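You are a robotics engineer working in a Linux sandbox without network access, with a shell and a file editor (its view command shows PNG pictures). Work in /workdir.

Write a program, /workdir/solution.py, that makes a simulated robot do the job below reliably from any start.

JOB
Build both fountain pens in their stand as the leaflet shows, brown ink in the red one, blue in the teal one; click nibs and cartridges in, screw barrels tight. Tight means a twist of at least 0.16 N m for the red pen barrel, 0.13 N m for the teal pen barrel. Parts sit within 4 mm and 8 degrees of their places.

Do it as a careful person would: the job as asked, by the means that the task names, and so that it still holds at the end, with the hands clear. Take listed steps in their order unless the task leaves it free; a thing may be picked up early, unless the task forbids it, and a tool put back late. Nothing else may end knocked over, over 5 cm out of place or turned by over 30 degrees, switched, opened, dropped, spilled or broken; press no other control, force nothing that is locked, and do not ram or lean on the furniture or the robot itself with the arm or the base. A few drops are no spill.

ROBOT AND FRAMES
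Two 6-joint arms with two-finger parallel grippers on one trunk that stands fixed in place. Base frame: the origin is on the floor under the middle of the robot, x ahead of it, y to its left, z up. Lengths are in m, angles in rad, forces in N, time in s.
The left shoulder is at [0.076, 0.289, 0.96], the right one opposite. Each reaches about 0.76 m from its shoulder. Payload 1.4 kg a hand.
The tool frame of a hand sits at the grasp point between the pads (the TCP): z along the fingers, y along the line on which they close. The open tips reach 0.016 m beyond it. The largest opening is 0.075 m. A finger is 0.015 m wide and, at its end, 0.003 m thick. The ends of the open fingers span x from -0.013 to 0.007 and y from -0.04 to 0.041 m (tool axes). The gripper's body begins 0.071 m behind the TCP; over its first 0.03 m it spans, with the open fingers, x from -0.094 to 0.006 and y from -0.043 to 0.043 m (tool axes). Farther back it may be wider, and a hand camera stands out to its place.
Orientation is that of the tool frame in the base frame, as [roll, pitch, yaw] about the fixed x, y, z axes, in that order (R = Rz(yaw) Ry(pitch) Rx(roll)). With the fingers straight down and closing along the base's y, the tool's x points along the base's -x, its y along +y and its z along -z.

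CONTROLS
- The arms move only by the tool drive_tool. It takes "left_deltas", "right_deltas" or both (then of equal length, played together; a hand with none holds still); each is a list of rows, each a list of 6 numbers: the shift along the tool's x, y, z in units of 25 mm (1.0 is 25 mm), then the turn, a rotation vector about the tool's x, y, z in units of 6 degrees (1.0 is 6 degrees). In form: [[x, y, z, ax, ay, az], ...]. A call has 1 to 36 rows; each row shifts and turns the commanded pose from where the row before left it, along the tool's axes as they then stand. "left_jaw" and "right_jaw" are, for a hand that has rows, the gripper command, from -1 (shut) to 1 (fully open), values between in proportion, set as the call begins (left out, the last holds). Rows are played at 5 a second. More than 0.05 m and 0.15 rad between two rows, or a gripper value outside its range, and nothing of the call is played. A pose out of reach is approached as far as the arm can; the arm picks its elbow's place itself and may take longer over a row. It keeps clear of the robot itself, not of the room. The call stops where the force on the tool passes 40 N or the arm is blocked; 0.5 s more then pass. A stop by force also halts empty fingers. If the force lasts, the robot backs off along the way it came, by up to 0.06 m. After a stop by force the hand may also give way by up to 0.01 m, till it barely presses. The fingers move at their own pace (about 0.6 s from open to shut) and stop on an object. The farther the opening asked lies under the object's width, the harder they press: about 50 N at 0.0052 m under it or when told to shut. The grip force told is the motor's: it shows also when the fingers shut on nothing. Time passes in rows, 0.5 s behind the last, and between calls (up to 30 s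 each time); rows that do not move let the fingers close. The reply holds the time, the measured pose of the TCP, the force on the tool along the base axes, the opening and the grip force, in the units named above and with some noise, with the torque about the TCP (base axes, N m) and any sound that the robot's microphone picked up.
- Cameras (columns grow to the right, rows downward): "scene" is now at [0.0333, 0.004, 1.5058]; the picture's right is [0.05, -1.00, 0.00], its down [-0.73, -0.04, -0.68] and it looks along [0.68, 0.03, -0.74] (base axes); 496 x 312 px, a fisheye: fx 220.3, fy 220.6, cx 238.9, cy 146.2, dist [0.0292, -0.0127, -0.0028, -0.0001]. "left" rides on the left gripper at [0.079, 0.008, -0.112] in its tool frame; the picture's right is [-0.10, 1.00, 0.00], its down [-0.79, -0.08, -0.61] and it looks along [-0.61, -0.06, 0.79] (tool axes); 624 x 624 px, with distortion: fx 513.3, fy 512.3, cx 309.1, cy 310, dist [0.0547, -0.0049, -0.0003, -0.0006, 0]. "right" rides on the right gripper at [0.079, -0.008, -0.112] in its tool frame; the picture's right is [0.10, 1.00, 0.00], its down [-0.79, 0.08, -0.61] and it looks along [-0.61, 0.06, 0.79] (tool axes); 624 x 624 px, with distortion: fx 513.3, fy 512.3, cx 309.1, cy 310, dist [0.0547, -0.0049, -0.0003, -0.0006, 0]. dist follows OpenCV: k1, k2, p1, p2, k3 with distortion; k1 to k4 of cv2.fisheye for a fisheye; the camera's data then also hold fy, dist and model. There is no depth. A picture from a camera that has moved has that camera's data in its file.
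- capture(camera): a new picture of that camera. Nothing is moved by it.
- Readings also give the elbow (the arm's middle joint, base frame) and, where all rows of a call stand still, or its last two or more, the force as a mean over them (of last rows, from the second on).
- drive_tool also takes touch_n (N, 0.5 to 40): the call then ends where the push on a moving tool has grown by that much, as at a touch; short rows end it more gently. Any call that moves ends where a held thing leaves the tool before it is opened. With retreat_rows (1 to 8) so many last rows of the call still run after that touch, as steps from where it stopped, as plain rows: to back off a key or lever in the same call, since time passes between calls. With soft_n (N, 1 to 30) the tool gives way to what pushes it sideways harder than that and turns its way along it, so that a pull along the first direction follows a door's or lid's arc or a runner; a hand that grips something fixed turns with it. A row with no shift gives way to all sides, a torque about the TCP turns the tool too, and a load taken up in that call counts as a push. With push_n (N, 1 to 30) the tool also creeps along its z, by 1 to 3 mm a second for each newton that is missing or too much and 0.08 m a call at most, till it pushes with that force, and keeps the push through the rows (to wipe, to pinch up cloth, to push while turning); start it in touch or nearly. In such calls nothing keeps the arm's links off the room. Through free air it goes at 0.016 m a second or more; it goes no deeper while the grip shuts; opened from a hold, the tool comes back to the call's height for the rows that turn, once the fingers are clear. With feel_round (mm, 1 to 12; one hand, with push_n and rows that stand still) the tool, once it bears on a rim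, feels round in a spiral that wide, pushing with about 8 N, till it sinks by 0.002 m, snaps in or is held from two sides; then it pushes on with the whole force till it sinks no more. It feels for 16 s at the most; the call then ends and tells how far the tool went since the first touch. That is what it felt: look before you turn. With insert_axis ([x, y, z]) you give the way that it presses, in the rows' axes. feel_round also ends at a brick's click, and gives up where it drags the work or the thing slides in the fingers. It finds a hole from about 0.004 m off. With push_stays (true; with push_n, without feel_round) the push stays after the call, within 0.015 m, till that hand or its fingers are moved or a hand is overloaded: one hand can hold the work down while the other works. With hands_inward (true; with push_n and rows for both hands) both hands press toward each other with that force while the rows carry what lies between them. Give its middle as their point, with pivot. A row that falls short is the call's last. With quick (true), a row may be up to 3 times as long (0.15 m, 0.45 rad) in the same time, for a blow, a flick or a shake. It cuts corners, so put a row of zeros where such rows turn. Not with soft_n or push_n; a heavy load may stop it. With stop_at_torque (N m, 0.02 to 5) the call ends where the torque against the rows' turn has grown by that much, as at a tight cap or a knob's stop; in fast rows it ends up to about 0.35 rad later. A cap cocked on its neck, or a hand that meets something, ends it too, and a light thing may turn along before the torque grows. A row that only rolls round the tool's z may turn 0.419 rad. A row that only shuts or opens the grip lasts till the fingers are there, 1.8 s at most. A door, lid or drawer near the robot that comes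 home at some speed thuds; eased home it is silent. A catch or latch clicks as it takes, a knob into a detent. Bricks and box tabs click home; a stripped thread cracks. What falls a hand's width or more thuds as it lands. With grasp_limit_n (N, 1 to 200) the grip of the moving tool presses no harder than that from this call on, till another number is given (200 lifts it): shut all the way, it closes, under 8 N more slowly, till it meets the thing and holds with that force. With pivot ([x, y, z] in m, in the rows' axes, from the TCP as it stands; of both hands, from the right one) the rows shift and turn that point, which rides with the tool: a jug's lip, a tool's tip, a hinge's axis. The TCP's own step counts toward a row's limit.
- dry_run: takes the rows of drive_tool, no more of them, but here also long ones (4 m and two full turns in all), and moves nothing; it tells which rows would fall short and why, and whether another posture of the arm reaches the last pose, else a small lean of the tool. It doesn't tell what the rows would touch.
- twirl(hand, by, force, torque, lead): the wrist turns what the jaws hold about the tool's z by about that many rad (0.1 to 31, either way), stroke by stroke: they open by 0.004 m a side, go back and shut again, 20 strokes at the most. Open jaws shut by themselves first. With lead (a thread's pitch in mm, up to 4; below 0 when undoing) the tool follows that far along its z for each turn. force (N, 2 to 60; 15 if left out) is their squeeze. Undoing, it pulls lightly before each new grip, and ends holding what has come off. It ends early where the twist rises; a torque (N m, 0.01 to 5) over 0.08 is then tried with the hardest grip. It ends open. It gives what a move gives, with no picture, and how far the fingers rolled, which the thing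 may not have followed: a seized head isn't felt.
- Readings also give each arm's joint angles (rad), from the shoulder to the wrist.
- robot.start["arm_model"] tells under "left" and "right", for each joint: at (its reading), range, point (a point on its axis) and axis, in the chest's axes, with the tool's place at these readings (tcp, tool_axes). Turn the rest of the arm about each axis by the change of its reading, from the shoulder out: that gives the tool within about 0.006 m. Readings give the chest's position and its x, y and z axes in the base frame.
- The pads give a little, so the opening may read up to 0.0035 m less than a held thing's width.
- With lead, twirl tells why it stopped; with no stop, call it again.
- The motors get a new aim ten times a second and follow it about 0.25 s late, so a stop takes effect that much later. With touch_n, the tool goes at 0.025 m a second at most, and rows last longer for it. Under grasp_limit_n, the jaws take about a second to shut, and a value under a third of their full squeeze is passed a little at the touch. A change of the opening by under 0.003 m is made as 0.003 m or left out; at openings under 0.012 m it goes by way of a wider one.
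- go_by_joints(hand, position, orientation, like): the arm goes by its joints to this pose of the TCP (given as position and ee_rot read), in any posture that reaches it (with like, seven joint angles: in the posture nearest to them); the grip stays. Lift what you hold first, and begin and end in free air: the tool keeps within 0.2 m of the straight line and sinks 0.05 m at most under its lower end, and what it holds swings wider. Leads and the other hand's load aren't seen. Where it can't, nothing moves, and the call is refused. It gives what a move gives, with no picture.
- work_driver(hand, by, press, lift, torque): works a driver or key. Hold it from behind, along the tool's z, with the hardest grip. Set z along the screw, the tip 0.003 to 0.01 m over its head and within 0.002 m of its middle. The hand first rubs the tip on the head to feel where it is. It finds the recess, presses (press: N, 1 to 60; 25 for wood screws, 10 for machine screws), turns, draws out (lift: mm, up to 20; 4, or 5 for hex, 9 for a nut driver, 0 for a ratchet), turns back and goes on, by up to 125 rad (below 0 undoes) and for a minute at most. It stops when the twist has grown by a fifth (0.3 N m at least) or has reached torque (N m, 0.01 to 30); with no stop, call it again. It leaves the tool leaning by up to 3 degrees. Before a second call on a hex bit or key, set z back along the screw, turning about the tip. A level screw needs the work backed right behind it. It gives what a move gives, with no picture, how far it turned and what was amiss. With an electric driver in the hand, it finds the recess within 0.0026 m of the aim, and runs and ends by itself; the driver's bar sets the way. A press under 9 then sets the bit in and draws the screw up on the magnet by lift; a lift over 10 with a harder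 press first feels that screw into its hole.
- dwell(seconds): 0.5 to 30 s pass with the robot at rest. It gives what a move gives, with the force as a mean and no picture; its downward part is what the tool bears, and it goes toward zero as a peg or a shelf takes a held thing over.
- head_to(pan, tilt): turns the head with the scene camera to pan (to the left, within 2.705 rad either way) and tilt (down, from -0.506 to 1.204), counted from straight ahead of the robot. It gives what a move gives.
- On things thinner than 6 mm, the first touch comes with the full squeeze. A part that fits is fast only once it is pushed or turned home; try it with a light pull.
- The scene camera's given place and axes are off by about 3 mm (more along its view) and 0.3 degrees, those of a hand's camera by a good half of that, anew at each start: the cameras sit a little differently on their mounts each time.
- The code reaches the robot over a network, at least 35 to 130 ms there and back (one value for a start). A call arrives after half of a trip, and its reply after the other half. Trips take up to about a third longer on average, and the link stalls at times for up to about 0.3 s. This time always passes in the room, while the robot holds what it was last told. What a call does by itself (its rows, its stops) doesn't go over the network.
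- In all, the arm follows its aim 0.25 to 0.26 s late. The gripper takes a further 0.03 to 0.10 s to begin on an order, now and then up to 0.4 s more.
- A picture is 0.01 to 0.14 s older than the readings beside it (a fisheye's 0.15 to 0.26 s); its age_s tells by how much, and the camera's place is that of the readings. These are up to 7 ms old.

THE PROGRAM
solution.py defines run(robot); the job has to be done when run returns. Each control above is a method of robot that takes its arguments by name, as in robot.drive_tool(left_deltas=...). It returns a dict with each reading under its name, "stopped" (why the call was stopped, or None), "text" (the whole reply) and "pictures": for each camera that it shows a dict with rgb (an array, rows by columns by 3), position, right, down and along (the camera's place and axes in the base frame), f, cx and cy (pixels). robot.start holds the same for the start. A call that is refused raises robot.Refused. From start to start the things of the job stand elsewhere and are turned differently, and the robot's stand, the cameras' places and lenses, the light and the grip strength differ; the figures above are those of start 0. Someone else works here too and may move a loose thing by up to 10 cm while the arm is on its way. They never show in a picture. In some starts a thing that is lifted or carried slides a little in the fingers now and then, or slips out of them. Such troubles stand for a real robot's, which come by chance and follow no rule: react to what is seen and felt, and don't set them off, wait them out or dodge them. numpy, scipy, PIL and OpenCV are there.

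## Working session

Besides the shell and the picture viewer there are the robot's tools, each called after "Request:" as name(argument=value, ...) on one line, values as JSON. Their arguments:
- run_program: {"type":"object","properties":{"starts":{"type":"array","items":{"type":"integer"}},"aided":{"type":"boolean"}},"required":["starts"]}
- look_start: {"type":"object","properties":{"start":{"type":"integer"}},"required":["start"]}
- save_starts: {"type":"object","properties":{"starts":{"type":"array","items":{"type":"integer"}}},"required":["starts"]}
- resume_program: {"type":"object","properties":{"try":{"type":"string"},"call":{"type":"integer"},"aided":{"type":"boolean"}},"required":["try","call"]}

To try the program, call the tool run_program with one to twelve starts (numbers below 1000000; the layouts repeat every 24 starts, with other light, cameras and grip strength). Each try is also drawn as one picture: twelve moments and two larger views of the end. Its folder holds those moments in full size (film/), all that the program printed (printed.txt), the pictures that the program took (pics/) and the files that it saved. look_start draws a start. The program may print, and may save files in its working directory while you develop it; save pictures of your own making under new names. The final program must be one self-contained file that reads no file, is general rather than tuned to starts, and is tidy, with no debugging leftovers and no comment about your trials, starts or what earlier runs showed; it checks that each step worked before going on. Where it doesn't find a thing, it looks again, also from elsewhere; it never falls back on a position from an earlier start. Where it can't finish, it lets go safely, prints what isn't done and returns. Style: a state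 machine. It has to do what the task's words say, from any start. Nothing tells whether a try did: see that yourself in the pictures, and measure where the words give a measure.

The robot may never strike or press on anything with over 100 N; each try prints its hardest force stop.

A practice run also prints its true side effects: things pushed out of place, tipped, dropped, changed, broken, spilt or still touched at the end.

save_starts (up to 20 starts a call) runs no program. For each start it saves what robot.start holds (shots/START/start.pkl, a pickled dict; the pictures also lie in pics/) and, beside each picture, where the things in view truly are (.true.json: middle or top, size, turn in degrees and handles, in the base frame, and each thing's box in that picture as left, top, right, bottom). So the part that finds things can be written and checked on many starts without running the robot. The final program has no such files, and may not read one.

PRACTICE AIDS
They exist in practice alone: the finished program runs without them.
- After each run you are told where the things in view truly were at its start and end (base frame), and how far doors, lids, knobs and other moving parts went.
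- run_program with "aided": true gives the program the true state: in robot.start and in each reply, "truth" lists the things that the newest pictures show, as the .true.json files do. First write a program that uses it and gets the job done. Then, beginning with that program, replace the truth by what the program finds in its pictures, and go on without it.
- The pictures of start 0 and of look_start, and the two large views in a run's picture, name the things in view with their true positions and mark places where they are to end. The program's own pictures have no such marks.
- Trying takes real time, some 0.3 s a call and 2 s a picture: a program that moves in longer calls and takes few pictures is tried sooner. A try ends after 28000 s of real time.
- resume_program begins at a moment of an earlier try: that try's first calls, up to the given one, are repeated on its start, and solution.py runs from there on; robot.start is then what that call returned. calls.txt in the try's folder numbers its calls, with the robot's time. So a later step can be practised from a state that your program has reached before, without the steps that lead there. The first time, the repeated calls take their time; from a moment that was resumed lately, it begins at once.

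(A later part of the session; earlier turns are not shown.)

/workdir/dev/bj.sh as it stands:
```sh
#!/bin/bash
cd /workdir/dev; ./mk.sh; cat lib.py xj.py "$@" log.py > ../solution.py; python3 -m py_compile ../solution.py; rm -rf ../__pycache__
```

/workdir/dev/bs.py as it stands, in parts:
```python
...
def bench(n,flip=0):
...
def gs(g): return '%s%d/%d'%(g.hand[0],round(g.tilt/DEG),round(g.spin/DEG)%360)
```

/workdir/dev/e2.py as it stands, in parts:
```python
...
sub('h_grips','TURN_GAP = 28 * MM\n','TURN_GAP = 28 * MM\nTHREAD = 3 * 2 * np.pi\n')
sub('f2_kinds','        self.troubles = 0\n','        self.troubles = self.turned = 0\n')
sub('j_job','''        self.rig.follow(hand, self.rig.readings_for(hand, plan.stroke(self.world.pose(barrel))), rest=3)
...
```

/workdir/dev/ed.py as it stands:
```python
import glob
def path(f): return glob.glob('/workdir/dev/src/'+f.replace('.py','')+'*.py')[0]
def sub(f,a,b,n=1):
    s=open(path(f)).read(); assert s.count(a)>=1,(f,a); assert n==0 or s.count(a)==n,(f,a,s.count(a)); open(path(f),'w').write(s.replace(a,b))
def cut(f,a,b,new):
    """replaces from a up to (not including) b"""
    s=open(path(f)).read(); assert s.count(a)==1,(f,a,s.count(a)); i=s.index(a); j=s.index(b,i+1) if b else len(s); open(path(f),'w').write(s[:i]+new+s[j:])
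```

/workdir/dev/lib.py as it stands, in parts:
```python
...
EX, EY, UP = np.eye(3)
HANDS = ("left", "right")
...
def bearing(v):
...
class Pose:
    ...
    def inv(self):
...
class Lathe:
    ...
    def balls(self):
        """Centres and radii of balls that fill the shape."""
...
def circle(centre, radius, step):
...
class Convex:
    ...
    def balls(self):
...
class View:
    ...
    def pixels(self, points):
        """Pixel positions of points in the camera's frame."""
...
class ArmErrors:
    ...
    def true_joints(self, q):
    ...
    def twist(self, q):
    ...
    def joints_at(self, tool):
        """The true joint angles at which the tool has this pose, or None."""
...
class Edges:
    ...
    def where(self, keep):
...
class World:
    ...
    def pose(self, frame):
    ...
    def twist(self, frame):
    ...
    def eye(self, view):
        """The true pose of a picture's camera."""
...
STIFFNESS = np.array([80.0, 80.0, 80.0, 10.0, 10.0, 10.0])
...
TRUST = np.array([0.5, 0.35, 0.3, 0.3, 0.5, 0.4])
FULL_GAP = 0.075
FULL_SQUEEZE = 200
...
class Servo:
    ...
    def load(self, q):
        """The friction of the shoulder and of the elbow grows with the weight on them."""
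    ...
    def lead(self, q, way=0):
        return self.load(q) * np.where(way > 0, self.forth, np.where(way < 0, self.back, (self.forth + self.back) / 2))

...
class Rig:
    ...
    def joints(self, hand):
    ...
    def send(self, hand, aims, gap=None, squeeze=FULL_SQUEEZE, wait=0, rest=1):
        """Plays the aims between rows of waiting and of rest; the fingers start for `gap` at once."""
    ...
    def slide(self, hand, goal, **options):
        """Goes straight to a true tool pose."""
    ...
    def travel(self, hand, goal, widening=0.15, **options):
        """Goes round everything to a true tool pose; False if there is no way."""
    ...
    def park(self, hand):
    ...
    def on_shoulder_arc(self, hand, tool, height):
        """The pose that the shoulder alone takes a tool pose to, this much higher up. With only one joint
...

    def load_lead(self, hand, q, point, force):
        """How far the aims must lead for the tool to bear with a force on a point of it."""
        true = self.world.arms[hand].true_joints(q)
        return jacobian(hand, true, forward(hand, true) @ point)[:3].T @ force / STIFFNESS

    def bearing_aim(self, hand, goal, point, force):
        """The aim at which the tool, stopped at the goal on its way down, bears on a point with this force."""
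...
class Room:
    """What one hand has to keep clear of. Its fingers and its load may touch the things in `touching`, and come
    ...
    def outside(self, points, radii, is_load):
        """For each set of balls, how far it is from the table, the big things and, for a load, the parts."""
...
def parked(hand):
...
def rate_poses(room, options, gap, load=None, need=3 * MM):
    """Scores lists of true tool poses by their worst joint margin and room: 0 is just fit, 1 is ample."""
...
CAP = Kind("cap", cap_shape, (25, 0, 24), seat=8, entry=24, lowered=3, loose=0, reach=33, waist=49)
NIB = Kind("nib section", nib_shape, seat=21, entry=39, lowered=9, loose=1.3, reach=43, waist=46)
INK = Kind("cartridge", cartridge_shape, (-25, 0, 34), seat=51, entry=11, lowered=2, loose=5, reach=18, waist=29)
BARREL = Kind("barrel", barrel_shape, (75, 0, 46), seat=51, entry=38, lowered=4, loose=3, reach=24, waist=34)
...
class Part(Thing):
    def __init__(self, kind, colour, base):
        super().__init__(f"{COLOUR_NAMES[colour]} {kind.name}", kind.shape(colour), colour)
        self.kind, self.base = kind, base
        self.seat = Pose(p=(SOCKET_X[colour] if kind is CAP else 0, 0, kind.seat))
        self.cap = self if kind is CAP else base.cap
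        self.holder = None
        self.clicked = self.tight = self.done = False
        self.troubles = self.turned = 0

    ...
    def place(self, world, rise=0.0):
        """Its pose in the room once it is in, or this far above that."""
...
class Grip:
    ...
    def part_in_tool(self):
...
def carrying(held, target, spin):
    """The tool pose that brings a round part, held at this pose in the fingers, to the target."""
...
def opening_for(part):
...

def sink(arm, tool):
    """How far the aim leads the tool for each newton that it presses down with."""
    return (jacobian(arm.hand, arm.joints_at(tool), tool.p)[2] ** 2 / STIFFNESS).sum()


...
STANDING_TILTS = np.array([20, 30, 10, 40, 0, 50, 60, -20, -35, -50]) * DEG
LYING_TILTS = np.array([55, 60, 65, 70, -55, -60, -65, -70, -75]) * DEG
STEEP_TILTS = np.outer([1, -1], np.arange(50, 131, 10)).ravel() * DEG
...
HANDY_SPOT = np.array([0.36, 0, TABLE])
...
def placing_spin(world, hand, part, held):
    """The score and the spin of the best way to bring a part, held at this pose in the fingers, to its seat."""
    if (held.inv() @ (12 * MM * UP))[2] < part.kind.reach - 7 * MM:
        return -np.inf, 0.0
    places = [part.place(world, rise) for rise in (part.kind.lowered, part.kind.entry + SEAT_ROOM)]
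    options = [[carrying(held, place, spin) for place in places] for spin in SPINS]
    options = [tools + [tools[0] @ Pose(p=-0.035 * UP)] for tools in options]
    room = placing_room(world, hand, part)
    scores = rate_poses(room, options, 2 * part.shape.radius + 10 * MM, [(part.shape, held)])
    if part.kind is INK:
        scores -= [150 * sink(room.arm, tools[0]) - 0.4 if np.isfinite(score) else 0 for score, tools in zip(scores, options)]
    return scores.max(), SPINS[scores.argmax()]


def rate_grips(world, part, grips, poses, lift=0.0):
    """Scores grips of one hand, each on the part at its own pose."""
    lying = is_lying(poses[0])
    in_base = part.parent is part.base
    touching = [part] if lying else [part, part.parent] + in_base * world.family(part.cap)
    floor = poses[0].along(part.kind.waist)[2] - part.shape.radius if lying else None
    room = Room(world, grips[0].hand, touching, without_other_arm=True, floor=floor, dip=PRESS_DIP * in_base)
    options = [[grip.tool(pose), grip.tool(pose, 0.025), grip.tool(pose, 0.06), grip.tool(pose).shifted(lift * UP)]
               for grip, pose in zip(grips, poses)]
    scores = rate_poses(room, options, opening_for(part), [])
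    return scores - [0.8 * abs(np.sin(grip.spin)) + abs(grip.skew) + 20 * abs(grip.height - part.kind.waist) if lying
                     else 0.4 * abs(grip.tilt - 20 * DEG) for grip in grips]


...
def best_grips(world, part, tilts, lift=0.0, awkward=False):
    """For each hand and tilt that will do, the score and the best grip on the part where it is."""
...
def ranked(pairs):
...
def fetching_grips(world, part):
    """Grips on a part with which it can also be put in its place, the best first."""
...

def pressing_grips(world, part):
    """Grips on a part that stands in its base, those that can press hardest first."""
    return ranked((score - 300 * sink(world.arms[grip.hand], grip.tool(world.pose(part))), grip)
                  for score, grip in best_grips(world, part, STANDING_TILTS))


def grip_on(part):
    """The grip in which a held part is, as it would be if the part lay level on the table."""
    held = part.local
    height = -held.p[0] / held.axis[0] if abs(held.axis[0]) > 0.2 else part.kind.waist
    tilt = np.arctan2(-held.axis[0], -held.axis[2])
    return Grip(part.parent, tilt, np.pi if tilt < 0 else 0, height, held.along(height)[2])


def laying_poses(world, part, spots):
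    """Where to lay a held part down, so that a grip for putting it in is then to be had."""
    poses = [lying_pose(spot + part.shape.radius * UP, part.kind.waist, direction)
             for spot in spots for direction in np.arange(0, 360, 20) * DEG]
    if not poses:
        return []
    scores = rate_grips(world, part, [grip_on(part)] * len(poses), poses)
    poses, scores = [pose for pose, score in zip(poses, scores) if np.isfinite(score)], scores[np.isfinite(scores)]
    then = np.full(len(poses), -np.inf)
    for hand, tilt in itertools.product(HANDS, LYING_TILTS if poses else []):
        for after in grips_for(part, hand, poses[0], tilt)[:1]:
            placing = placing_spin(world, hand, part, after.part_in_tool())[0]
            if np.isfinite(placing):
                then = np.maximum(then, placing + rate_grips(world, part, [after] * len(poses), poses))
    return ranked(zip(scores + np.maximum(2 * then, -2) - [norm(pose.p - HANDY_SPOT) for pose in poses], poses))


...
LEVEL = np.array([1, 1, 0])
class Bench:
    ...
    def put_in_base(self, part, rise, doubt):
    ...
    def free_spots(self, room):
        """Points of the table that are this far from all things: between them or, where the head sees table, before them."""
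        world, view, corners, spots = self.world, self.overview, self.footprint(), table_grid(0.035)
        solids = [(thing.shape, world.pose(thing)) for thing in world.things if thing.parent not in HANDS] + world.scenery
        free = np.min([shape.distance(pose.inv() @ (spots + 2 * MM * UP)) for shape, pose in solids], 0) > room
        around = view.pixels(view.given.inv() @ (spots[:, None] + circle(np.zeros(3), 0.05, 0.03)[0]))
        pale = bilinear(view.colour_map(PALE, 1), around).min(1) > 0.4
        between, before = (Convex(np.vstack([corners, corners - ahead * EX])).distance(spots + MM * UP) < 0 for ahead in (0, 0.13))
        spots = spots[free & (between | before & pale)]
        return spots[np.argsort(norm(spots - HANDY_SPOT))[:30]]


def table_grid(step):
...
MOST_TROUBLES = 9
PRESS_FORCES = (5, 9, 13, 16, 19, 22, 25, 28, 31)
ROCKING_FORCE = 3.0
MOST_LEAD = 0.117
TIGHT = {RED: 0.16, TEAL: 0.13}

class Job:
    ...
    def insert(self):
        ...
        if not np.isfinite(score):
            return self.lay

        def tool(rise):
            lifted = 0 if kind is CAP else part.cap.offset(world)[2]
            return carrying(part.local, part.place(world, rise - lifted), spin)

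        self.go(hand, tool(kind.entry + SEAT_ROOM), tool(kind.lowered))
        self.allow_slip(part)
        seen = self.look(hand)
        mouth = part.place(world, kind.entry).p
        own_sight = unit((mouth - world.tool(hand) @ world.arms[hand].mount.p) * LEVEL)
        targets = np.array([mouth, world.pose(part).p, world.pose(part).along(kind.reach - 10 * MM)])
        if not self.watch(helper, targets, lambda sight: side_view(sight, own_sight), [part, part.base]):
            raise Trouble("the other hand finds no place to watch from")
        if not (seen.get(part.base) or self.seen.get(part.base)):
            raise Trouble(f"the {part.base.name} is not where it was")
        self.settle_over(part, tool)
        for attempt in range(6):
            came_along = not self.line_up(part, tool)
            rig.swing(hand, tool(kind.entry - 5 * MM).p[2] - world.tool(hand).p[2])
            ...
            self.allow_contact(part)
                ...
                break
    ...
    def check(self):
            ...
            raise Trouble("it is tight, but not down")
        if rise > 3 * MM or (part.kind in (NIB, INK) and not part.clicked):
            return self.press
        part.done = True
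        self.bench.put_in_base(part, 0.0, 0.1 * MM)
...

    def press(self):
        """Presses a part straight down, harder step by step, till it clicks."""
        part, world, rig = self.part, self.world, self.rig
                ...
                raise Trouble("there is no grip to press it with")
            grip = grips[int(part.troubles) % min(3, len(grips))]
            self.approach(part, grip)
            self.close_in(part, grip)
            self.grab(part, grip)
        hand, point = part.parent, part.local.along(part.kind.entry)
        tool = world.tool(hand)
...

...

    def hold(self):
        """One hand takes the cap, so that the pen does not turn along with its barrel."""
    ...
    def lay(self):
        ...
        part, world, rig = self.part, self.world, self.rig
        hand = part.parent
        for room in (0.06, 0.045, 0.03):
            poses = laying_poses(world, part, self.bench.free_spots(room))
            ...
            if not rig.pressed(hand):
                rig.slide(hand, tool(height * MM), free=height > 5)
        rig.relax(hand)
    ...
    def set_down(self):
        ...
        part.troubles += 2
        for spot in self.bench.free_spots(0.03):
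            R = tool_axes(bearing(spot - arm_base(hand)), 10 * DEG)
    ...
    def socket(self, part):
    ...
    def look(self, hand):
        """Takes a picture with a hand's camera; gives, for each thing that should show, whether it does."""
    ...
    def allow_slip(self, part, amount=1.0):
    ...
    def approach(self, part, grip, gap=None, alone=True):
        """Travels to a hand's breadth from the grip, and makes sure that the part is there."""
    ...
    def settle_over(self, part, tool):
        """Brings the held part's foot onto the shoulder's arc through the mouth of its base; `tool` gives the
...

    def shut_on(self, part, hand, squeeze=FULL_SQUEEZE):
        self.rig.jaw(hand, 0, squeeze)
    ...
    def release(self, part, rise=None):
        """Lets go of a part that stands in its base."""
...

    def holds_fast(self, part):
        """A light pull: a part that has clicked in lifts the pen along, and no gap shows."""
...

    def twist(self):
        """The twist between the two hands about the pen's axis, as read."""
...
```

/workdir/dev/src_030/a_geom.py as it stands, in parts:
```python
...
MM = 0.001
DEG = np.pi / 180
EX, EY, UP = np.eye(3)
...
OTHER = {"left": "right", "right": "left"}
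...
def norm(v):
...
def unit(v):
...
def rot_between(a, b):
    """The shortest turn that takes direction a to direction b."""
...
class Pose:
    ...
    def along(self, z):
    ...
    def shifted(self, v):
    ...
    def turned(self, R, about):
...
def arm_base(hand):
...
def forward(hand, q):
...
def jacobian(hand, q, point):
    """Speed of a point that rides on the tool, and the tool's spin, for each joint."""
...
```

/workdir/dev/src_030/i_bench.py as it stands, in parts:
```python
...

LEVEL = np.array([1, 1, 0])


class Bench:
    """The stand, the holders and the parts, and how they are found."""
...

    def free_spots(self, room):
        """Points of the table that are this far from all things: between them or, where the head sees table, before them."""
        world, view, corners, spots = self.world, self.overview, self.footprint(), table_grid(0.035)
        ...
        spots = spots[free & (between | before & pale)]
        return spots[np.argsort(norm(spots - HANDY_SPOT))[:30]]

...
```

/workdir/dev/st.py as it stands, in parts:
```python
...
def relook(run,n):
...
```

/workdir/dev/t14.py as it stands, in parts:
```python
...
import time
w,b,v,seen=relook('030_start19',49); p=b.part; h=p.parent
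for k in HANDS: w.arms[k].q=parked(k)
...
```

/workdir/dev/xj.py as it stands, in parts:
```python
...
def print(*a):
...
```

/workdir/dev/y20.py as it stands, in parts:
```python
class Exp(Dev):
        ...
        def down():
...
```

View /workdir/dev/m.png

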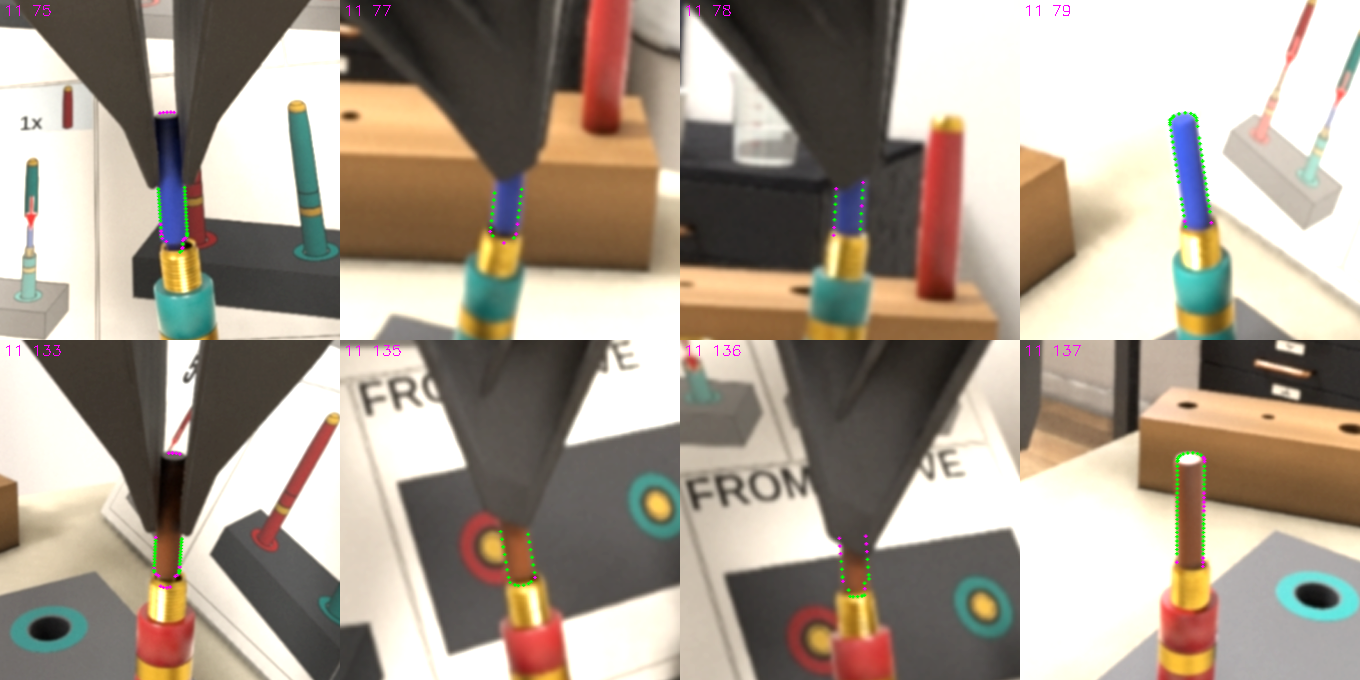

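```bash
cd /workdir/dev
python3 - <<'E'
from ed import *
sub('e_rig','''        return self.load(q) * np.where(way > 0, self.forth, np.where(way < 0, self.back, (self.forth + self.back) / 2))''',
'''        return self.load(q) * (self.forth * (1 + way) + self.back * (1 - way)) / 2''')
cut('e_rig','    def load_lead(',None,'''    def bearing_aim(self, hand, q, force):
        """The aim at which the tool, held up at these readings, bears with a force; the shoulder leads.
        None if the aim would be turned so far from the tool that the arm counts as blocked."""
        true = self.world.arms[hand].true_joints(q)
        lead = jacobian(hand, true, forward(hand, true).p)[:3].T @ force / STIFFNESS
        lead += self.servos[hand].lead(q, PRESSING_WAY * np.any(force))
        return q + lead if abs(lead[1:4].sum()) < MOST_TURN_LEAD and np.abs(lead[3:]).max() < MOST_WRIST_LEAD else None
''')
sub('e_rig','FULL_GAP = 0.075','''PRESSING_WAY = np.array([0, 1, 0, -0.5, 0, 0])
MOST_TURN_LEAD = 18.5 * DEG
MOST_WRIST_LEAD = 8 * DEG
FULL_GAP = 0.075''')

cut('h_grips','def sink(','SPINS =','''def softness(arm, tool):
    """Rates how poorly the tool can press down in this pose, by how far its aim must turn for each newton."""
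    return 150 * max(0, np.abs(jacobian(arm.hand, arm.joints_at(tool), tool.p)[2] / STIFFNESS)[1:4].sum() - 0.013)


''')
sub('h_grips','''        scores -= [150 * sink(room.arm, tools[0]) - 0.4 if''','''        scores -= [0.5 * softness(room.arm, tools[0]) if''')
sub('h_grips','''    scores = rate_poses(room, options, opening_for(part), [])
''','''    scores = rate_poses(room, options, opening_for(part), [])
    if in_base:
        scores -= [softness(room.arm, tools[0]) if np.isfinite(score) else 0 for score, tools in zip(scores, options)]
''')
cut('h_grips','def pressing_grips','def grip_on','''def pressing_grips(world, part):
    """Grips on a part that stands in its base, the best first."""
    return ranked(best_grips(world, part, PRESSING_TILTS))


''')
sub('h_grips','LYING_TILTS =','PRESSING_TILTS = np.r_[-50, -35, -20, 0:61:5] * DEG\nLYING_TILTS =')

cut('j_job','''        hand, point = part.parent, part.local.along(part.kind.entry)''','''    def hold(self):''','''        try:
            self.straighten(part)
            self.bear_down(part)
        finally:
            part.clicked = "snap" in rig.sounds
            self.release(part, 0.0 if part.clicked else None)
        part.presses += 1
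        part.troubles += part.kind is CAP or not part.clicked
        return self.check

''')
cut('j_job','''    def holds_fast(''','''    def twist(self)''','')
sub('j_job','''    def shut_on(self''','''    def straighten(self, part):
        """Sets a held part that has entered its base upright, where the shoulder alone will take it home."""
        world, hand, mouth = self.world, part.parent, part.local.along(part.kind.entry)
        tool = world.tool(hand).turned(rot_between(world.pose(part).axis, UP), world.tool(hand) @ mouth)
        home = tool.shifted(np.r_[self.socket(part)[:2], part.place(world, part.kind.entry + 2 * MM).p[2]] - tool @ mouth)
        self.rig.slide(hand, self.rig.on_shoulder_arc(hand, home, max(part.kind.loose - 2 * MM, 0)), free=False)

    def bear_down(self, part):
        """Presses harder step by step, as far as the arm can; a stretched arm gains by pressing a little outward."""
        rig, hand = self.rig, part.parent
        q = rig.joints(hand)
        outward = unit((self.world.tool(hand).p - arm_base(hand)) * LEVEL)
        across = ROCKING_FORCE * np.cross(outward, UP)

        def aims(forces):
            return [(force, aim) for force in forces if (aim := rig.bearing_aim(hand, q, force)) is not None]

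        for newtons in PRESS_FORCES[:2] if part.kind is CAP else PRESS_FORCES:
            within_reach = aims(newtons * (share * outward - UP) for share in np.arange(0, 0.45, 0.05))
            if not within_reach or "snap" in rig.sounds:
                break
            force, aim = within_reach[0]
            rig.send(hand, [aim], rest=2)
            print("press", newtons, rig.force(hand), rig.sounds, force @ outward)
            if newtons > 14 and "snap" not in rig.sounds:
                rig.send(hand, [side for _, side in aims([force + across, force - across]) for _ in range(3)] + [aim])
                print("press", newtons + 0.5, rig.force(hand), rig.sounds)
        rig.send(hand, [aim for _, aim in aims([-5 * UP, 0 * UP])], rest=2)

    def shut_on(self''')
sub('j_job','''PRESS_FORCES = (5, 9, 13, 16, 19, 22, 25, 28, 31)
ROCKING_FORCE = 3.0
MOST_LEAD = 0.117
''','''PRESS_FORCES = (5, 9, 12, 14.5, 17, 19, 21, 24, 27)
ROCKING_FORCE = 2.0
''')
sub('j_job','''        if rise > 3 * MM or (part.kind in (NIB, INK) and not part.clicked):
            return self.press
''','''        home = part.clicked or part.kind not in (NIB, INK) or (part.presses > 1 and rise < 0.4 * part.kind.loose)
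        if not home or rise > (2.2 if part.kind is INK else 3) * MM:
            return self.press if part.troubles < MOST_TROUBLES else self.choose
''')
sub('j_job','''            grip = grips[int(part.troubles) % min(3, len(grips))]
            self.approach(part, grip)
''','''            grip = grips[int(part.troubles) // 2 % min(3, len(grips))]
            rig.sounds = ""
            self.approach(part, grip)
''')
sub('j_job','''        self.settle_over(part, tool)
        for attempt''','''        self.settle_over(part, tool)
        rig.sounds = ""
        for attempt''')
sub('j_job','''        """Presses a part straight down, harder step by step, till it clicks."""''','''        """Presses a part straight down till it clicks."""''')
sub('f2_kinds','self.troubles = self.turned = 0','self.troubles = self.presses = self.turned = 0')
E
grep -n "JOINT_LOW\|JOINT_HIGH" src/a_geom.py | head -4; cat st.py; cat pl.py; python3 -c "import sys; print(sys.version)"
```

```text
32:JOINT_LOW = np.array([-2.583, -1.536, 0.24, -1.536, 0.035, -2.059])
33:JOINT_HIGH = np.array([3.019, 2.059, 3.054, 1.536, 3.107, 2.059])
187:    return min((q - JOINT_LOW).min(), (JOINT_HIGH - q).min(), 0.5 * (q[2] - JOINT_LOW[2]))
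"""state(run,n) -> world, bench, view, as before look n; truth(run,n)"""
import os,pickle,functools,glob
os.environ['OMP_NUM_THREADS']='1'
from lib import *
import data
np.set_printoptions(precision=2,suppress=True,linewidth=170)
@functools.lru_cache(4)
def _load(run):
    f=f'/workdir/runs/{run}/states.pkl'
    return pickle.load(open(f,'rb')),data.load(run)
def count(run): return sorted(n for n,s in _load(run)[0].items() if 'pic' in s)
def state(run,n):
    S,(L,shots)=_load(run); s=S[n]
    w=World({h:Pose(*a[4]) for h,a in s['arms'].items()}); b=Bench(w); w.cov=s['cov'].copy()
    for h,(v,q,lash,gap,m,k) in s['arms'].items():
        a=w.arms[h]; a.set(v.copy()); a.q=q; a.lash=lash; a.gap=gap; a.mount_known=k
    N={p.name:p for p in b.parts}; N.update(stand=b.stand,holder0=b.holders[0],holder1=b.holders[1],peg0=Thing('peg',PEG),peg1=Thing('peg',PEG))
    for p in b.parts:
        p.slot=s['slots'][p.name]; p.done,p.clicked,p.troubles,i=s['parts'][p.name]; p.holder=None if i is None else b.holders[i]
    for name,parent,loc,piv,slot in s['things']:
        t=N[name]; t.parent=N.get(parent,parent); t.local=Pose(*loc); t.pivot=piv; t.slot=slot; w.things.append(t)
    w.scenery=[(LEAFLET,Pose(*p)) for p in s['scenery']]
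    b.N=N; b.part=N.get(s['part']); b.call=s['call']
    if 'pic' not in s: return w,b,None
    sh=shots[s['pic']]; v=View(sh['cam'],data.rgb(sh)); b.shot=sh
    sc=[x for x in shots[:s['pic']] if x['cam']=='scene']; b.overview=View('scene',data.rgb(sc[-1]))
    return w,b,v
TN={'cap':'desk pen cap','nib section':'nib section','cartridge':'ink cartridge','barrel':'pen barrel'}
def truth(run,n,name):
    """latest truth of a part or 'pen stand' at look n: centre, yaw, tilt, age in pictures"""
    S,(L,shots)=_load(run); i=S[n]['pic']
    c,_,k=name.partition(' '); name=c+' '+TN[k] if k in TN else name
    for j in range(i,-1,-1):
        for t in shots[j]['truth'] or []:
            if t['name']==name: return np.array(t['centre']),t['yaw'],t['tilt'],i-j
def overlay(w,v,label=''):
    im=np.clip(v.image[:,:,::-1],0,255).astype(np.uint8).copy(); e=w.edges(v,w.things)
    if len(e):
        sh,f=v.find_edges(e,2.0)
        for u,d,k in zip(e.uv,sh,f): cv2.circle(im,tuple(np.round(u*8).astype(int)),6,(0,255,0) if k and abs(d)<1.3 else (255,0,255),-1,cv2.LINE_AA,3)
    im=im[::-1,::-1].copy(); cv2.putText(im,label,(5,25),0,0.8,(0,255,255),2); return im
class Replay(Job):
    def __init__(s,w,b,v):
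        s.world=w; s.bench=b; s.part=b.part; s.last_seen={}
        s.rig=type('R',(),dict(gap=lambda _,h:w.arms[h].gap,picture=lambda _,h:v))()
def relook(run,n):
    w,b,v=state(run,n); j=Replay(w,b,v); return w,b,v,j.look(v.camera)
import os; os.environ['OMP_NUM_THREADS']='1'
from bs import *
import sys,time
for n in map(int,sys.argv[1:]):
    w,b,T=bench(n); s='%2d'%n; b.overview=None
    order=sorted(b.parts,key=lambda p:((CAP,NIB,INK,BARREL).index(p.kind),-(b.stand.local@p.cap.seat.p)[0]))
    for p in order:
        s+=' |'+p.name[0]+p.kind.name[0].upper()
        if p.local is not None:
            g=fetching_grips(w,p); s+=' '+(gs(g[0]) if g else 'mv' if p.kind is NIB and moving_grips(w,p) else '**NONE**')
        b.put_in_base(p,0,0)
        if p.kind is NIB:
            g=pressing_grips(w,p); s+=' p:'+(gs(g[0]) if g else '**NONE**')
        if p.kind is BARREL:
            g=screwing_plans(w,p.cap); s+=' s:'+('%s,%s,%d(%d)'%(gs(g[0].hold),gs(g[0].turn),round(g[0].angle/DEG),len(g)) if g else '**NONE**')
    print(s,flush=True)
3.13.15 (main, Aug  5 2026, 12:25:43) [GCC 15.3.0]
```

```bash
cd /workdir/dev; python3 - <<'E'
from ed import *
sub('e_rig','def bearing_aim(self, hand, q, force):','def bearing_aim(self, hand, q, point, force):')
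sub('e_rig','bears with a force; the shoulder leads.','bears on a point of it with a force.')
sub('e_rig','forward(hand, true).p)[:3].T','forward(hand, true) @ point)[:3].T')
sub('j_job','''        q = rig.joints(hand)
        outward''','''        q, point = rig.joints(hand), part.local.along(part.kind.reach + 5 * MM)
        outward''')
sub('j_job','rig.bearing_aim(hand, q, force)','rig.bearing_aim(hand, q, point, force)')

sub('i_bench','''    def free_spots(self, room):
        """Points of the table that are this far from all things: between them or, where the head sees table, before them."""''',
'''    def free_spots(self, room, hand):
        """Points of the table that are this far from all things: between them or, where the head sees table,
        before them. Those that are handiest for a hand come first."""''')
sub('i_bench','''        return spots[np.argsort(norm(spots - HANDY_SPOT))[:30]]''','''        return spots[np.argsort(unhandiness(spots, hand))[:30]]''')
sub('h_grips','''def laying_poses(''','''def unhandiness(points, hand):
    """How far points are from the middle of the work, and beyond where a hand reaches straight down."""
    return norm(points - HANDY_SPOT) + 3 * np.maximum(0, norm((points - arm_base(hand)) * LEVEL) - 0.45)


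def laying_poses(''')
sub('h_grips','''[grip_on(part)] * len(poses), poses)
''','''[grip_on(part)] * len(poses), poses, 0.04)
''')
sub('i_bench','''LEVEL = np.array([1, 1, 0])


''','''
''')
cut('j_job','''        hand = part.parent
        for room in (0.06''','''        self.allow_slip(part)
        self.look(hand)
        for height in (10''','''        hand, spin = part.parent, grip_on(part).spin
        rig.park(OTHER[hand])
        for room in (0.06, 0.045, 0.03):
            poses = laying_poses(world, part, self.bench.free_spots(room, hand))[:12:3]
            tool = next((tool for tool in (carrying(part.local, pose, spin) for pose in poses)
                         if rig.travel(hand, tool.shifted(0.035 * UP))), None)
            if tool:
                break
        else:
            return self.set_down
''')
sub('j_job','rig.slide(hand, tool(height * MM), free=height > 5)','rig.slide(hand, tool.shifted(height * MM * UP), free=height > 5)')
sub('j_job','self.bench.free_spots(0.03)','self.bench.free_spots(0.03, hand)')
E
grep -n "^UP\|^EX\|^MM" src/a_geom.py; sed -n 1,12p src/i_bench.py; cat bs.py
```

```text
21:MM = 0.001
23:EX, EY, UP = np.eye(3)
28:UPPER_ARM = 0.264
# ---------------------------------------------------------------------------------------------
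# The things on the table
# ---------------------------------------------------------------------------------------------


class Bench:
    """The stand, the holders and the parts, and how they are found."""

    def __init__(self, world):
        self.world = world
        self.stand = Thing("stand", STAND)
        self.holders = [Thing("holder", HOLDER), Thing("holder", HOLDER)]
from sim import *
def tn(p): return {'cap':'%s desk pen cap','nib section':'%s nib section','cartridge':'%s ink cartridge','barrel':'%s pen barrel'}[p.kind.name]%COLOUR_NAMES[p.colour]
def bench(n,flip=0):
    T=truth(n); w=World(MOUNTS)
    for h in HANDS: w.joints_read(h,parked(h))
    b=Bench(w)
    def pose(n,extra=0): t=T[n]; return Pose(rot_z((t['yaw']+extra)*DEG),t['centre'][:2]+[TABLE])
    w.put(b.stand,None,pose('pen stand',180),0,0)
    if 'pen leaflet' in T: w.scenery.append((LEAFLET,pose('pen leaflet',90)))
    for ho,k,cs in zip(b.holders,'LR',((RED,BLUE),(TEAL,BROWN))):
        if 'pen part holder'+k not in T: T['pen part holder'+k]={'centre':[.45,.25 if k=='L' else -.2,0],'yaw':0}; print('no holder',k)
        w.put(ho,None,pose('pen part holder'+k),0,0); w.put(Thing('peg',PEG),ho,BARREL.slot,0,0)
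        for p in b.parts:
            if p.kind is not NIB and p.colour in cs: p.holder=ho; b.put_in_slot(p,ho)
    for p in b.of_kind(NIB):
        t=T.get(tn(p))
        if t: w.put(p,None,lying_pose(np.r_[t['centre'][:2],TABLE+.0078],.031,(t['yaw']+(180 if p.colour==TEAL else 90+180*flip))*DEG),0,0)
    return w,b,T
def gs(g): return '%s%d/%d'%(g.hand[0],round(g.tilt/DEG),round(g.spin/DEG)%360)
```

```bash
cd /workdir/dev; export OMP_NUM_THREADS=1; python3 - <<'E'
from ed import *
sub('a_geom','EX, EY, UP = np.eye(3)\n','EX, EY, UP = np.eye(3)\nLEVEL = EX + EY\n')
E
./bj.sh; cat > t15.py <<'E'
from st import *
from bs import bench,gs
import time
w,b,v,seen=relook('030_start19',49); p=b.part; h=p.parent
for k in HANDS: w.arms[k].q=parked(k)
for room in(.06,.045,.03):
    t=time.time(); S=b.free_spots(room,h); P=laying_poses(w,p,S); print(room,len(S),len(P),[((x.p[:2]/MM).round(),round(bearing(x.axis)/DEG)) for x in P[:12:3]],'%.1fs'%(time.time()-t))
for n in(11,0,15,17,22,3):
    w,b,T=bench(n); s=''
    for p in b.parts:
        if p.kind is BARREL: continue
        if p.kind is INK: g=fetching_grips(w,p); sp=placing_spin(w,g[0].hand,p,g[0].part_in_tool())[1]; s+=' | %s/%d'%(gs(g[0]),sp/DEG)
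        b.put_in_base(p,0,0)
        if p.kind is INK:
            g=pressing_grips(w,p); s+=' p: '+' '.join('%s(%.0f)'%(gs(x),.32/(softness(w.arms[x.hand],x.tool(w.pose(p)))/150+.013)) for x in g[:3])
    print(n,s)
E
python3 t15.py
```

```text
0.06 9 0 [] 0.1s
0.045 20 0 [] 0.1s
0.03 30 18 [(array([410.,   5.]), 140), (array([ 367., -115.]), 80), (array([398.,  -5.]), 120), (array([ 352., -110.]), 60)] 1.1s
no holder L
11  | r30/0/0 p: r25/50(19) r45/330(20) r30/350(19) | l40/0/300 p: l50/30(17) l35/310(16) l55/280(16)
0  | l40/280/29 p: l-50/220(23) l25/350(19) l60/270(21) | r40/40/340 p: r30/0(18) r45/330(19) r35/70(18)
15  | l40/290/290 p: l40/20(18) l30/310(17) l55/30(18) | r40/40/80 p: r25/60(21) r50/90(23) r30/330(22)
17  | l30/300/29 p: l20/300(24) l25/280(23) l45/40(24) | l20/0/20 p: l20/20(25) l25/40(25) l15/340(25)
22  | r20/0/0 p: l20/0(25) r20/0(25) l15/0(25) | l20/0/0 p: l20/0(25) l15/0(25) l25/30(25)
3  | l20/260/0 p: l20/0(25) r20/10(25) l15/0(25) | l20/0/0 p: l20/0(25) r20/0(25) l15/0(25)
```

```bash
cd /workdir/dev; export OMP_NUM_THREADS=1; python3 - <<'E'
from ed import *
cut('h_grips','def softness(','SPINS =','''def softness(arm, tool):
    """Rates how poorly the tool can press down in this pose, by how far its aim must turn for each newton."""
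    J = jacobian(arm.hand, arm.joints_at(tool), tool.p)
    return 150 * max(0, norm(J[3:] @ (J[2] / STIFFNESS)) - 0.013)


''')
cut('e_rig','        lead = jacobian(hand, true, forward(hand, true) @ point)',None,'''        J = jacobian(hand, true, forward(hand, true) @ point)
        lead = J[:3].T @ force / STIFFNESS + self.servos[hand].lead(q, PRESSING_WAY * np.any(force))
        return q + lead if norm(J[3:] @ lead) < MOST_TURN_LEAD and np.abs(lead[3:]).max() < MOST_WRIST_LEAD else None
''')
sub('h_grips','''    if not poses:
        return []
    scores = rate_grips(world, part, [grip_on(part)]''','''    room, (centres, radii) = Room(world, part.parent, without_other_arm=True), part.shape.balls()
    poses = [pose for pose in poses if room.outside((pose @ centres + 0.012 * UP)[None], radii, True)[0] > 0.008]
    if not poses:
        return []
    scores = rate_grips(world, part, [grip_on(part)]''')
E
./bj.sh; python3 t15.py
```

```text
0.06 9 0 [] 0.1s
0.045 20 0 [] 0.2s
0.03 30 5 [(array([ 340., -100.]), 40), (array([332., -86.]), 20)] 0.8s
no holder L
11  | r30/0/0 p: r25/20(19) r30/350(19) r35/340(19) | l40/0/300 p: l35/310(15) l50/30(15) l40/300(15)
0  | l40/280/29 p: l25/350(19) l30/300(18) l35/290(18) | r40/40/340 p: r30/0(17) r35/70(17) r40/340(17)
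15  | l40/290/290 p: l30/310(17) l35/290(17) l40/20(17) | r40/40/80 p: r25/60(21) r30/330(21) r20/20(22)
17  | l30/300/29 p: l20/300(24) l25/280(23) l30/30(22) | l20/0/20 p: l20/20(25) l25/40(25) l15/340(25)
22  | r20/0/0 p: l20/0(25) r20/0(25) l15/0(25) | l20/0/10 p: l20/10(25) l15/0(25) l25/30(25)
3  | l20/260/0 p: l20/0(25) r20/10(25) l15/0(25) | l20/0/0 p: l20/0(25) r20/0(25) l15/0(25)
```

```bash
cd /workdir/dev; export OMP_NUM_THREADS=1; cat > t16.py <<'E'
from st import *
w,b,v,seen=relook('030_start19',49); p=b.part; h=p.parent; o=b.overview
im=cv2.resize(np.clip(o.image[:,:,::-1],0,255).astype(np.uint8),None,fx=2,fy=2,interpolation=cv2.INTER_CUBIC)
for room,c in((.03,(255,0,0)),(.045,(0,200,0)),(.06,(0,0,255))):
    for u in o.pixels(o.given.inv()@b.free_spots(room,h)): cv2.circle(im,tuple((2*u).round().astype(int)),3,c,-1)
cv2.imwrite('m.png',im); print(grip_on(p).tilt/DEG)
E
python3 t16.py
```

```text
99.83511738715154
```

View /workdir/dev/m.png

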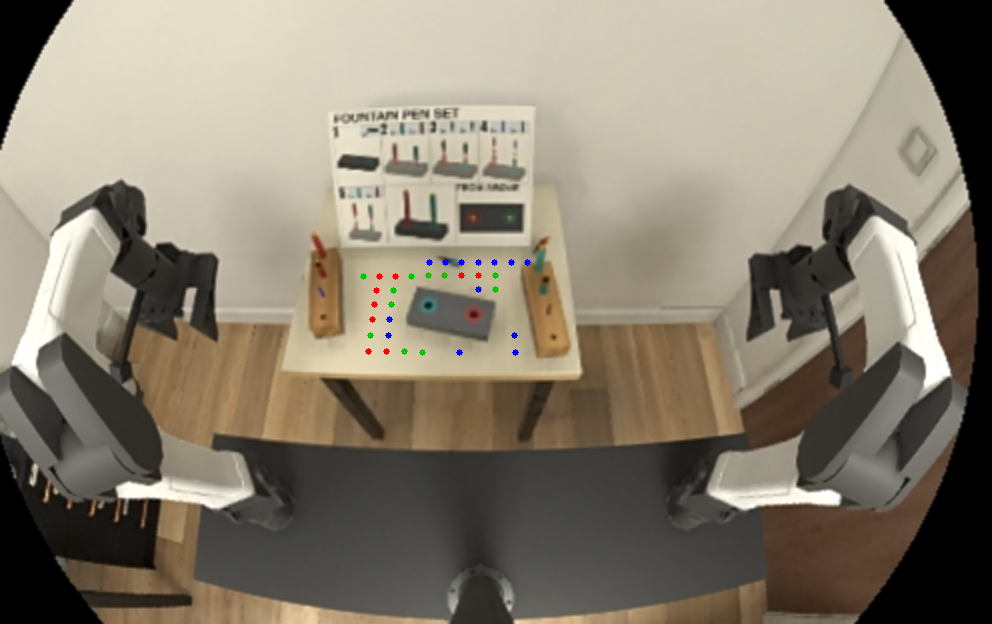

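```bash
cd /workdir/dev; export OMP_NUM_THREADS=1; python3 - <<'E'
from ed import *
sub('i_bench','table_grid(0.035)','table_grid(0.025)')
sub('i_bench','hand))[:30]]','hand))[:45]]')
E
./bj.sh; python3 t15.py | head -3; rm -rf src_033; cp -r src src_033
```

```text
0.06 12 0 [] 0.1s
0.045 45 0 [] 0.4s
0.03 45 19 [(array([410., -95.]), 140), (array([ 352., -105.]), 60), (array([383., -10.]), 100), (array([352., -80.]), 60)] 1.2s
```

Request:
run_program(starts=[19,11,16,23], aided=true)

```text
start 19: the program ran to its end; ended at 1115 s after 521 calls; force stops 0; side effects: none; picture: runs/033_start19/film.png
truly, at the start (base frame, m): pen stand middle [0.45, 0.055, 0.756], turned 77.0 degrees; red desk pen cap middle [0.523, 0.32, 0.794], turned 11.0 degrees; teal desk pen cap middle [0.484, -0.123, 0.794], turned 6.0 degrees; red nib section middle [0.625, -0.132, 0.748], turned -178.0 degrees; brown ink cartridge middle [0.434, -0.128, 0.793], turned 6.0 degrees; teal nib section middle [0.584, 0.066, 0.748], turned 67.0 degrees; blue ink cartridge middle [0.474, 0.31, 0.793], turned 11.0 degrees; teal pen barrel middle [0.533, -0.117, 0.823], turned 6.0 degrees; pen part holder middle [0.459, -0.125, 0.772], turned 6.0 degrees; pen part holder middle [0.499, 0.315, 0.772], turned 11.0 degrees; pen leaflet middle [0.724, 0.1, 0.873], turned -90.0 degrees
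truly, at the end (base frame, m): pen stand middle [0.45, 0.055, 0.756], turned 77.0 degrees; red desk pen cap middle [0.44, 0.01, 0.778], turned -58.0 degrees; teal desk pen cap middle [0.46, 0.098, 0.778], turned -11.0 degrees; red nib section middle [0.711, -0.147, 0.748], turned 169.0 degrees; red pen barrel middle [0.572, 0.33, 0.823], turned 11.0 degrees; teal nib section middle [0.46, 0.098, 0.8], turned 50.0 degrees; teal pen barrel middle [0.46, 0.098, 0.857], turned -34.0 degrees; pen part holder middle [0.499, 0.315, 0.772], turned 11.0 degrees; pen part holder middle [0.459, -0.125, 0.772], turned 6.0 degrees
9 troubles; Not done: red nib section, brown cartridge, red barrel

start 11: the program ran to its end; ended at 3688 s after 1829 calls; force stops 0; side effects: none; picture: runs/033_start11/film.png
truly, at the start (base frame, m): pen stand middle [0.578, 0.021, 0.756], turned 47.0 degrees; teal desk pen cap middle [0.441, -0.101, 0.794], turned -43.0 degrees; red nib section middle [0.494, 0.112, 0.748], turned 128.0 degrees; brown ink cartridge middle [0.405, -0.066, 0.793], turned -43.0 degrees; red pen barrel middle [0.72, 0.168, 0.823], turned -25.0 degrees; teal nib section middle [0.446, 0.007, 0.748], turned 16.0 degrees; teal pen barrel middle [0.478, -0.135, 0.823], turned -43.0 degrees; pen part holder middle [0.423, -0.084, 0.772], turned -43.0 degrees
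truly, at the end (base frame, m): pen stand middle [0.578, 0.021, 0.756], turned 47.0 degrees; red desk pen cap middle [0.547, -0.012, 0.778], turned -137.0 degrees; teal desk pen cap middle [0.609, 0.053, 0.778], turned -48.0 degrees; red nib section middle [0.547, -0.012, 0.8], turned 56.0 degrees; red pen barrel middle [0.547, -0.012, 0.857], turned -58.0 degrees; teal nib section middle [0.609, 0.053, 0.8], turned 144.0 degrees; teal pen barrel middle [0.609, 0.053, 0.858], turned 134.0 degrees; pen part holder middle [0.423, -0.084, 0.772], turned -43.0 degrees
10 troubles; Both pens are built.

start 16: the program ran to its end; ended at 967 s after 478 calls; force stops 0; side effects: none; picture: runs/033_start16/film.png
truly, at the start (base frame, m): pen stand middle [0.405, 0.037, 0.756], turned 43.0 degrees; red desk pen cap middle [0.45, 0.284, 0.794], turned -15.0 degrees; teal desk pen cap middle [0.423, -0.119, 0.794], turned 4.0 degrees; red nib section middle [0.641, -0.152, 0.748], turned -109.0 degrees; brown ink cartridge middle [0.373, -0.122, 0.793], turned 4.0 degrees; red pen barrel middle [0.498, 0.27, 0.823], turned -15.0 degrees; teal nib section middle [0.521, 0.169, 0.748], turned 38.0 degrees; blue ink cartridge middle [0.401, 0.297, 0.793], turned -15.0 degrees; teal pen barrel middle [0.473, -0.116, 0.823], turned 4.0 degrees; pen part holder middle [0.398, -0.12, 0.772], turned 4.0 degrees; pen part holder middle [0.425, 0.29, 0.772], turned -15.0 degrees; pen leaflet middle [0.674, 0.1, 0.873], turned -90.0 degrees
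truly, at the end (base frame, m): pen stand middle [0.405, 0.037, 0.756], turned 43.0 degrees; red nib section middle [0.7, -0.152, 0.748], turned 26.0 degrees; red pen barrel middle [0.498, 0.27, 0.823], turned -15.0 degrees; teal pen barrel middle [0.438, 0.068, 0.857], turned 9.0 degrees; pen part holder middle [0.425, 0.29, 0.772], turned -15.0 degrees; pen part holder middle [0.398, -0.12, 0.772], turned 4.0 degrees
9 troubles; Not done: red nib section, brown cartridge, red barrel

start 23: the program ran to its end; ended at 975 s after 488 calls; force stops 0; side effects: none; picture: runs/033_start23/film.png
truly, at the start (base frame, m): pen stand middle [0.364, -0.018, 0.756], turned 177.0 degrees; red desk pen cap middle [0.421, 0.241, 0.794], turned 1.0 degrees; teal desk pen cap middle [0.398, -0.168, 0.794], turned -8.0 degrees; red nib section middle [0.503, -0.199, 0.748], turned -20.0 degrees; brown ink cartridge middle [0.349, -0.161, 0.793], turned -8.0 degrees; red pen barrel middle [0.471, 0.242, 0.823], turned 1.0 degrees; teal nib section middle [0.355, 0.133, 0.748], turned 173.0 degrees; blue ink cartridge middle [0.371, 0.241, 0.793], turned 1.0 degrees; teal pen barrel middle [0.448, -0.175, 0.823], turned -8.0 degrees; pen part holder middle [0.373, -0.164, 0.772], turned -8.0 degrees; pen part holder middle [0.396, 0.241, 0.772], turned 1.0 degrees; pen leaflet middle [0.624, 0.0, 0.873], turned -90.0 degrees
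truly, at the end (base frame, m): pen stand middle [0.364, -0.018, 0.756], turned 177.0 degrees; red desk pen cap middle [0.409, -0.019, 0.778], turned 2.0 degrees; teal desk pen cap middle [0.319, -0.016, 0.778], turned 35.0 degrees; red nib section middle [0.503, -0.199, 0.748], turned -20.0 degrees; brown ink cartridge middle [0.349, -0.161, 0.793], turned -8.0 degrees; red pen barrel middle [0.471, 0.242, 0.823], turned 1.0 degrees; teal nib section middle [0.319, -0.016, 0.8], turned 98.0 degrees; teal pen barrel middle [0.319, -0.016, 0.857], turned 5.0 degrees; pen part holder middle [0.396, 0.241, 0.772], turned 1.0 degrees; pen part holder middle [0.374, -0.164, 0.772], turned -8.0 degrees
9 troubles; Not done: red nib section, brown cartridge, red barrel
```

```bash
cd /workdir/dev; for s in 19 16 23; do echo "--- $s"; ./tr.sh 033_start$s 200 | grep -v "cap\|barrel\|ink" | head -24; done
```

```text
--- 19
pick teal nib @100 #23
insert teal nib @118 #27
lay teal nib @118 #27
pick teal nib @133 #29
insert teal nib @152 #33 ; lined 0.5 [-0.4 5.7 52] ; lined 0.3 [-0.3 5.1 52] ; lo [ 4.0 -2.1 18] T T ; ck [-0.0 -0.3 -0.1]
press teal nib @178 #40 5 9 12 14* ; ck [ 0.0 0.3 -1.1]
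pick red nib @203 #44 ; !there is no grip on it
   (x8 more)
--- 16
pick teal nib @89 #23
insert teal nib @108 #27 ; lined 0.4 [-3.4 4.3 53] ; lined 0.5 [-3.4 4.2 53] ; lo [ 0.2 -0.3 8.8] T T ; ck [0.3 0.1 0.2]
press teal nib @127 #34 5 9 12 14* ; ck [-0.4 0.4 -0.1]
pick red nib @158 #38 ; !there is no grip on it
   (x8 more)
--- 23
pick red nib @105 #23 ; !there is no grip on it
   (x8 more)
pick teal nib @133 #23
insert teal nib @147 #27 ; lined 0.5 [ 4.4 -2.8 53] ; lined 0.5 [ 5.5 -3.3 53] ; lo [0.9 0.7 8.8] T T ; ck [ 0.1 -0.1 0.7]
press teal nib @172 #34 5 9 12 14* ; ck [-0.5 -0.2 -0.1]
```

```bash
cd /workdir/dev; ./tr.sh 033_start11 330 | tail -n +14; python3 mv.py 033_start19 "red nib"; python3 mv.py 033_start16 "red nib"
```

```text
lay red nib @296 #57
pick red nib @308 #59
insert red nib @323 #63 ; lined 0.4 [-1.5 4.2 54] ; lined 0.4 [-1.5 4.1 54] ; lo [1.3 1.0 9] T T ; ck [ 0.2 -0.4 0.7]
press red nib @348 #70 5 9 12 14* ; ck [ 0.2 -0.1 -1.5]
pick blue ink @373 #74
insert blue ink @391 #78 ; lined 0.5 [-1.1 2.5 21 ] ; lined 0.5 [-0.6 2.4 21] ; lo [ 0.5 -0.0 5.7] - T
press blue ink @409 #83 5 9 12 14 15 17* ; ck [0.1 0.1 0.1]
pick brown ink @421 #84
insert brown ink @437 #88 ; lined 0.4 [-3.3 0.3 25 ] ; lined 0.3 [-3.3 0.4 25] ; lo [-0.2 -1.1 10] T T ; lo [-1.0 -1.6 7.9 ] T T
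press brown ink @459 #96 5 9 12 14 15* ; ck [ 0.0 0.6 -1.0]
pick teal barrel @471 #98
insert teal barrel @489 #102 ; lined 0.3 [-0.6 3.1 55 ] ; lined 0.3 [-0.7 2.5 54] ; lo [ 0.3 -0.8 12] T T ; ck [0.0 0.6 4.0]
hold teal barrel @510 #108 ; plan left 71 300 59 65 80 64 30
reach teal barrel @525 #111 29 25 29 24 21 27 25 23 26 28 28 25 29 26 26 23 28 29 24 29 27 28 ; !the right arm does not follow ; ck [0.2 0.2 3.0]
hold teal barrel @719 #138 ; plan left 71 310 59 65 80 64 20
reach teal barrel @732 #141 19 27 22 29 24 21 26 23 27 20 23 26 21 27 22 24 22 20 28 21 26 23 28 25 21 27 20 21 24 ; !the right arm does not follow ; ck [0.1 0.1 2.1]
hold teal barrel @963 #175 ; plan left 71 310 59 72 80 64 30
reach teal barrel @978 #178 32 26 28 ; The teal barrel took a twist of 0.22 N m. ; ck [-0.1 0.8 1.9]
pick red barrel @1021 #187
insert red barrel @1035 #191 ; lined 0.5 [ 0.5 2.0 49] ; lined 0.5 [ 0.5 2.1 48] ; lo [ 1.1 -0.6 11 ] T T ; ck [ 0.8 0.7 13]
hold red barrel @1059 #197 ; plan right -28 270 59 92 340 64 70
reach red barrel @1077 #200 9 10 12 12 14 11 11 14 14 10 12 13 12 13 13 22 28 32 36 35 ; The red barrel took a twist of 0.23 N m. ; ck [ 0.4 -0.1 5.4] ; !it is tight, but not down ; ck [0.2 0.1 5.7]
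hold red barrel @1276 #227 ; plan left 71 270 59 50 90 64 70
reach red barrel @1298 #230 24 30 31 ; The red barrel took a twist of 0.26 N m. ; ck [-0.4 0.2 5.5] ; !it is tight, but not down ; ck [-0.5 0.2 5.6 ]
hold red barrel @1369 #240 ; plan right -28 270 47 92 340 64 70
reach red barrel @1388 #243 25 30 27 26 29 ; The red barrel took a twist of 0.24 N m. ; ck [0.6 0.0 5.4] ; !it is tight, but not down ; ck [0.4 0.5 5.6]
hold red barrel @1463 #255 ; plan left 71 280 59 50 90 64 40
reach red barrel @1483 #258 35 29 32 ; The red barrel took a twist of 0.26 N m. ; ck [0.2 0.1 5.3] ; !it is tight, but not down ; ck [ 0.2 -0.1 5.2]
hold red barrel @1541 #268 ; plan right -28 270 47 92 330 64 60 ; !the red cap is not to be seen before the fingers ; ck [ 0.1 -0.2 5.0]
hold red barrel @1560 #271 ; plan right -28 270 47 92 330 64 60
reach red barrel @1573 #274 20 26 20 24 23 33 36 ; The red barrel took a twist of 0.30 N m. ; ck [-0.1 -0.1 2.6] ; !it is tight, but not down ; ck [-0.1 0.0 2.7]
hold red barrel @1663 #288 ; plan left 68 270 59 65 80 64 40
reach red barrel @1681 #291 30 35 37 ; The red barrel took a twist of 0.29 N m. ; ck [0.6 0.5 1.1]
finish  @1730 #300 ; Both pens are built.
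red nib section calls 204 205 [ 625. -132.  748.] -178.0 -> [ 711. -147.  748.] 169.0 90
red nib section calls 135 162 [ 641. -152.  748.] -109.0 -> [ 700. -152.  748.] 26.0 90
```

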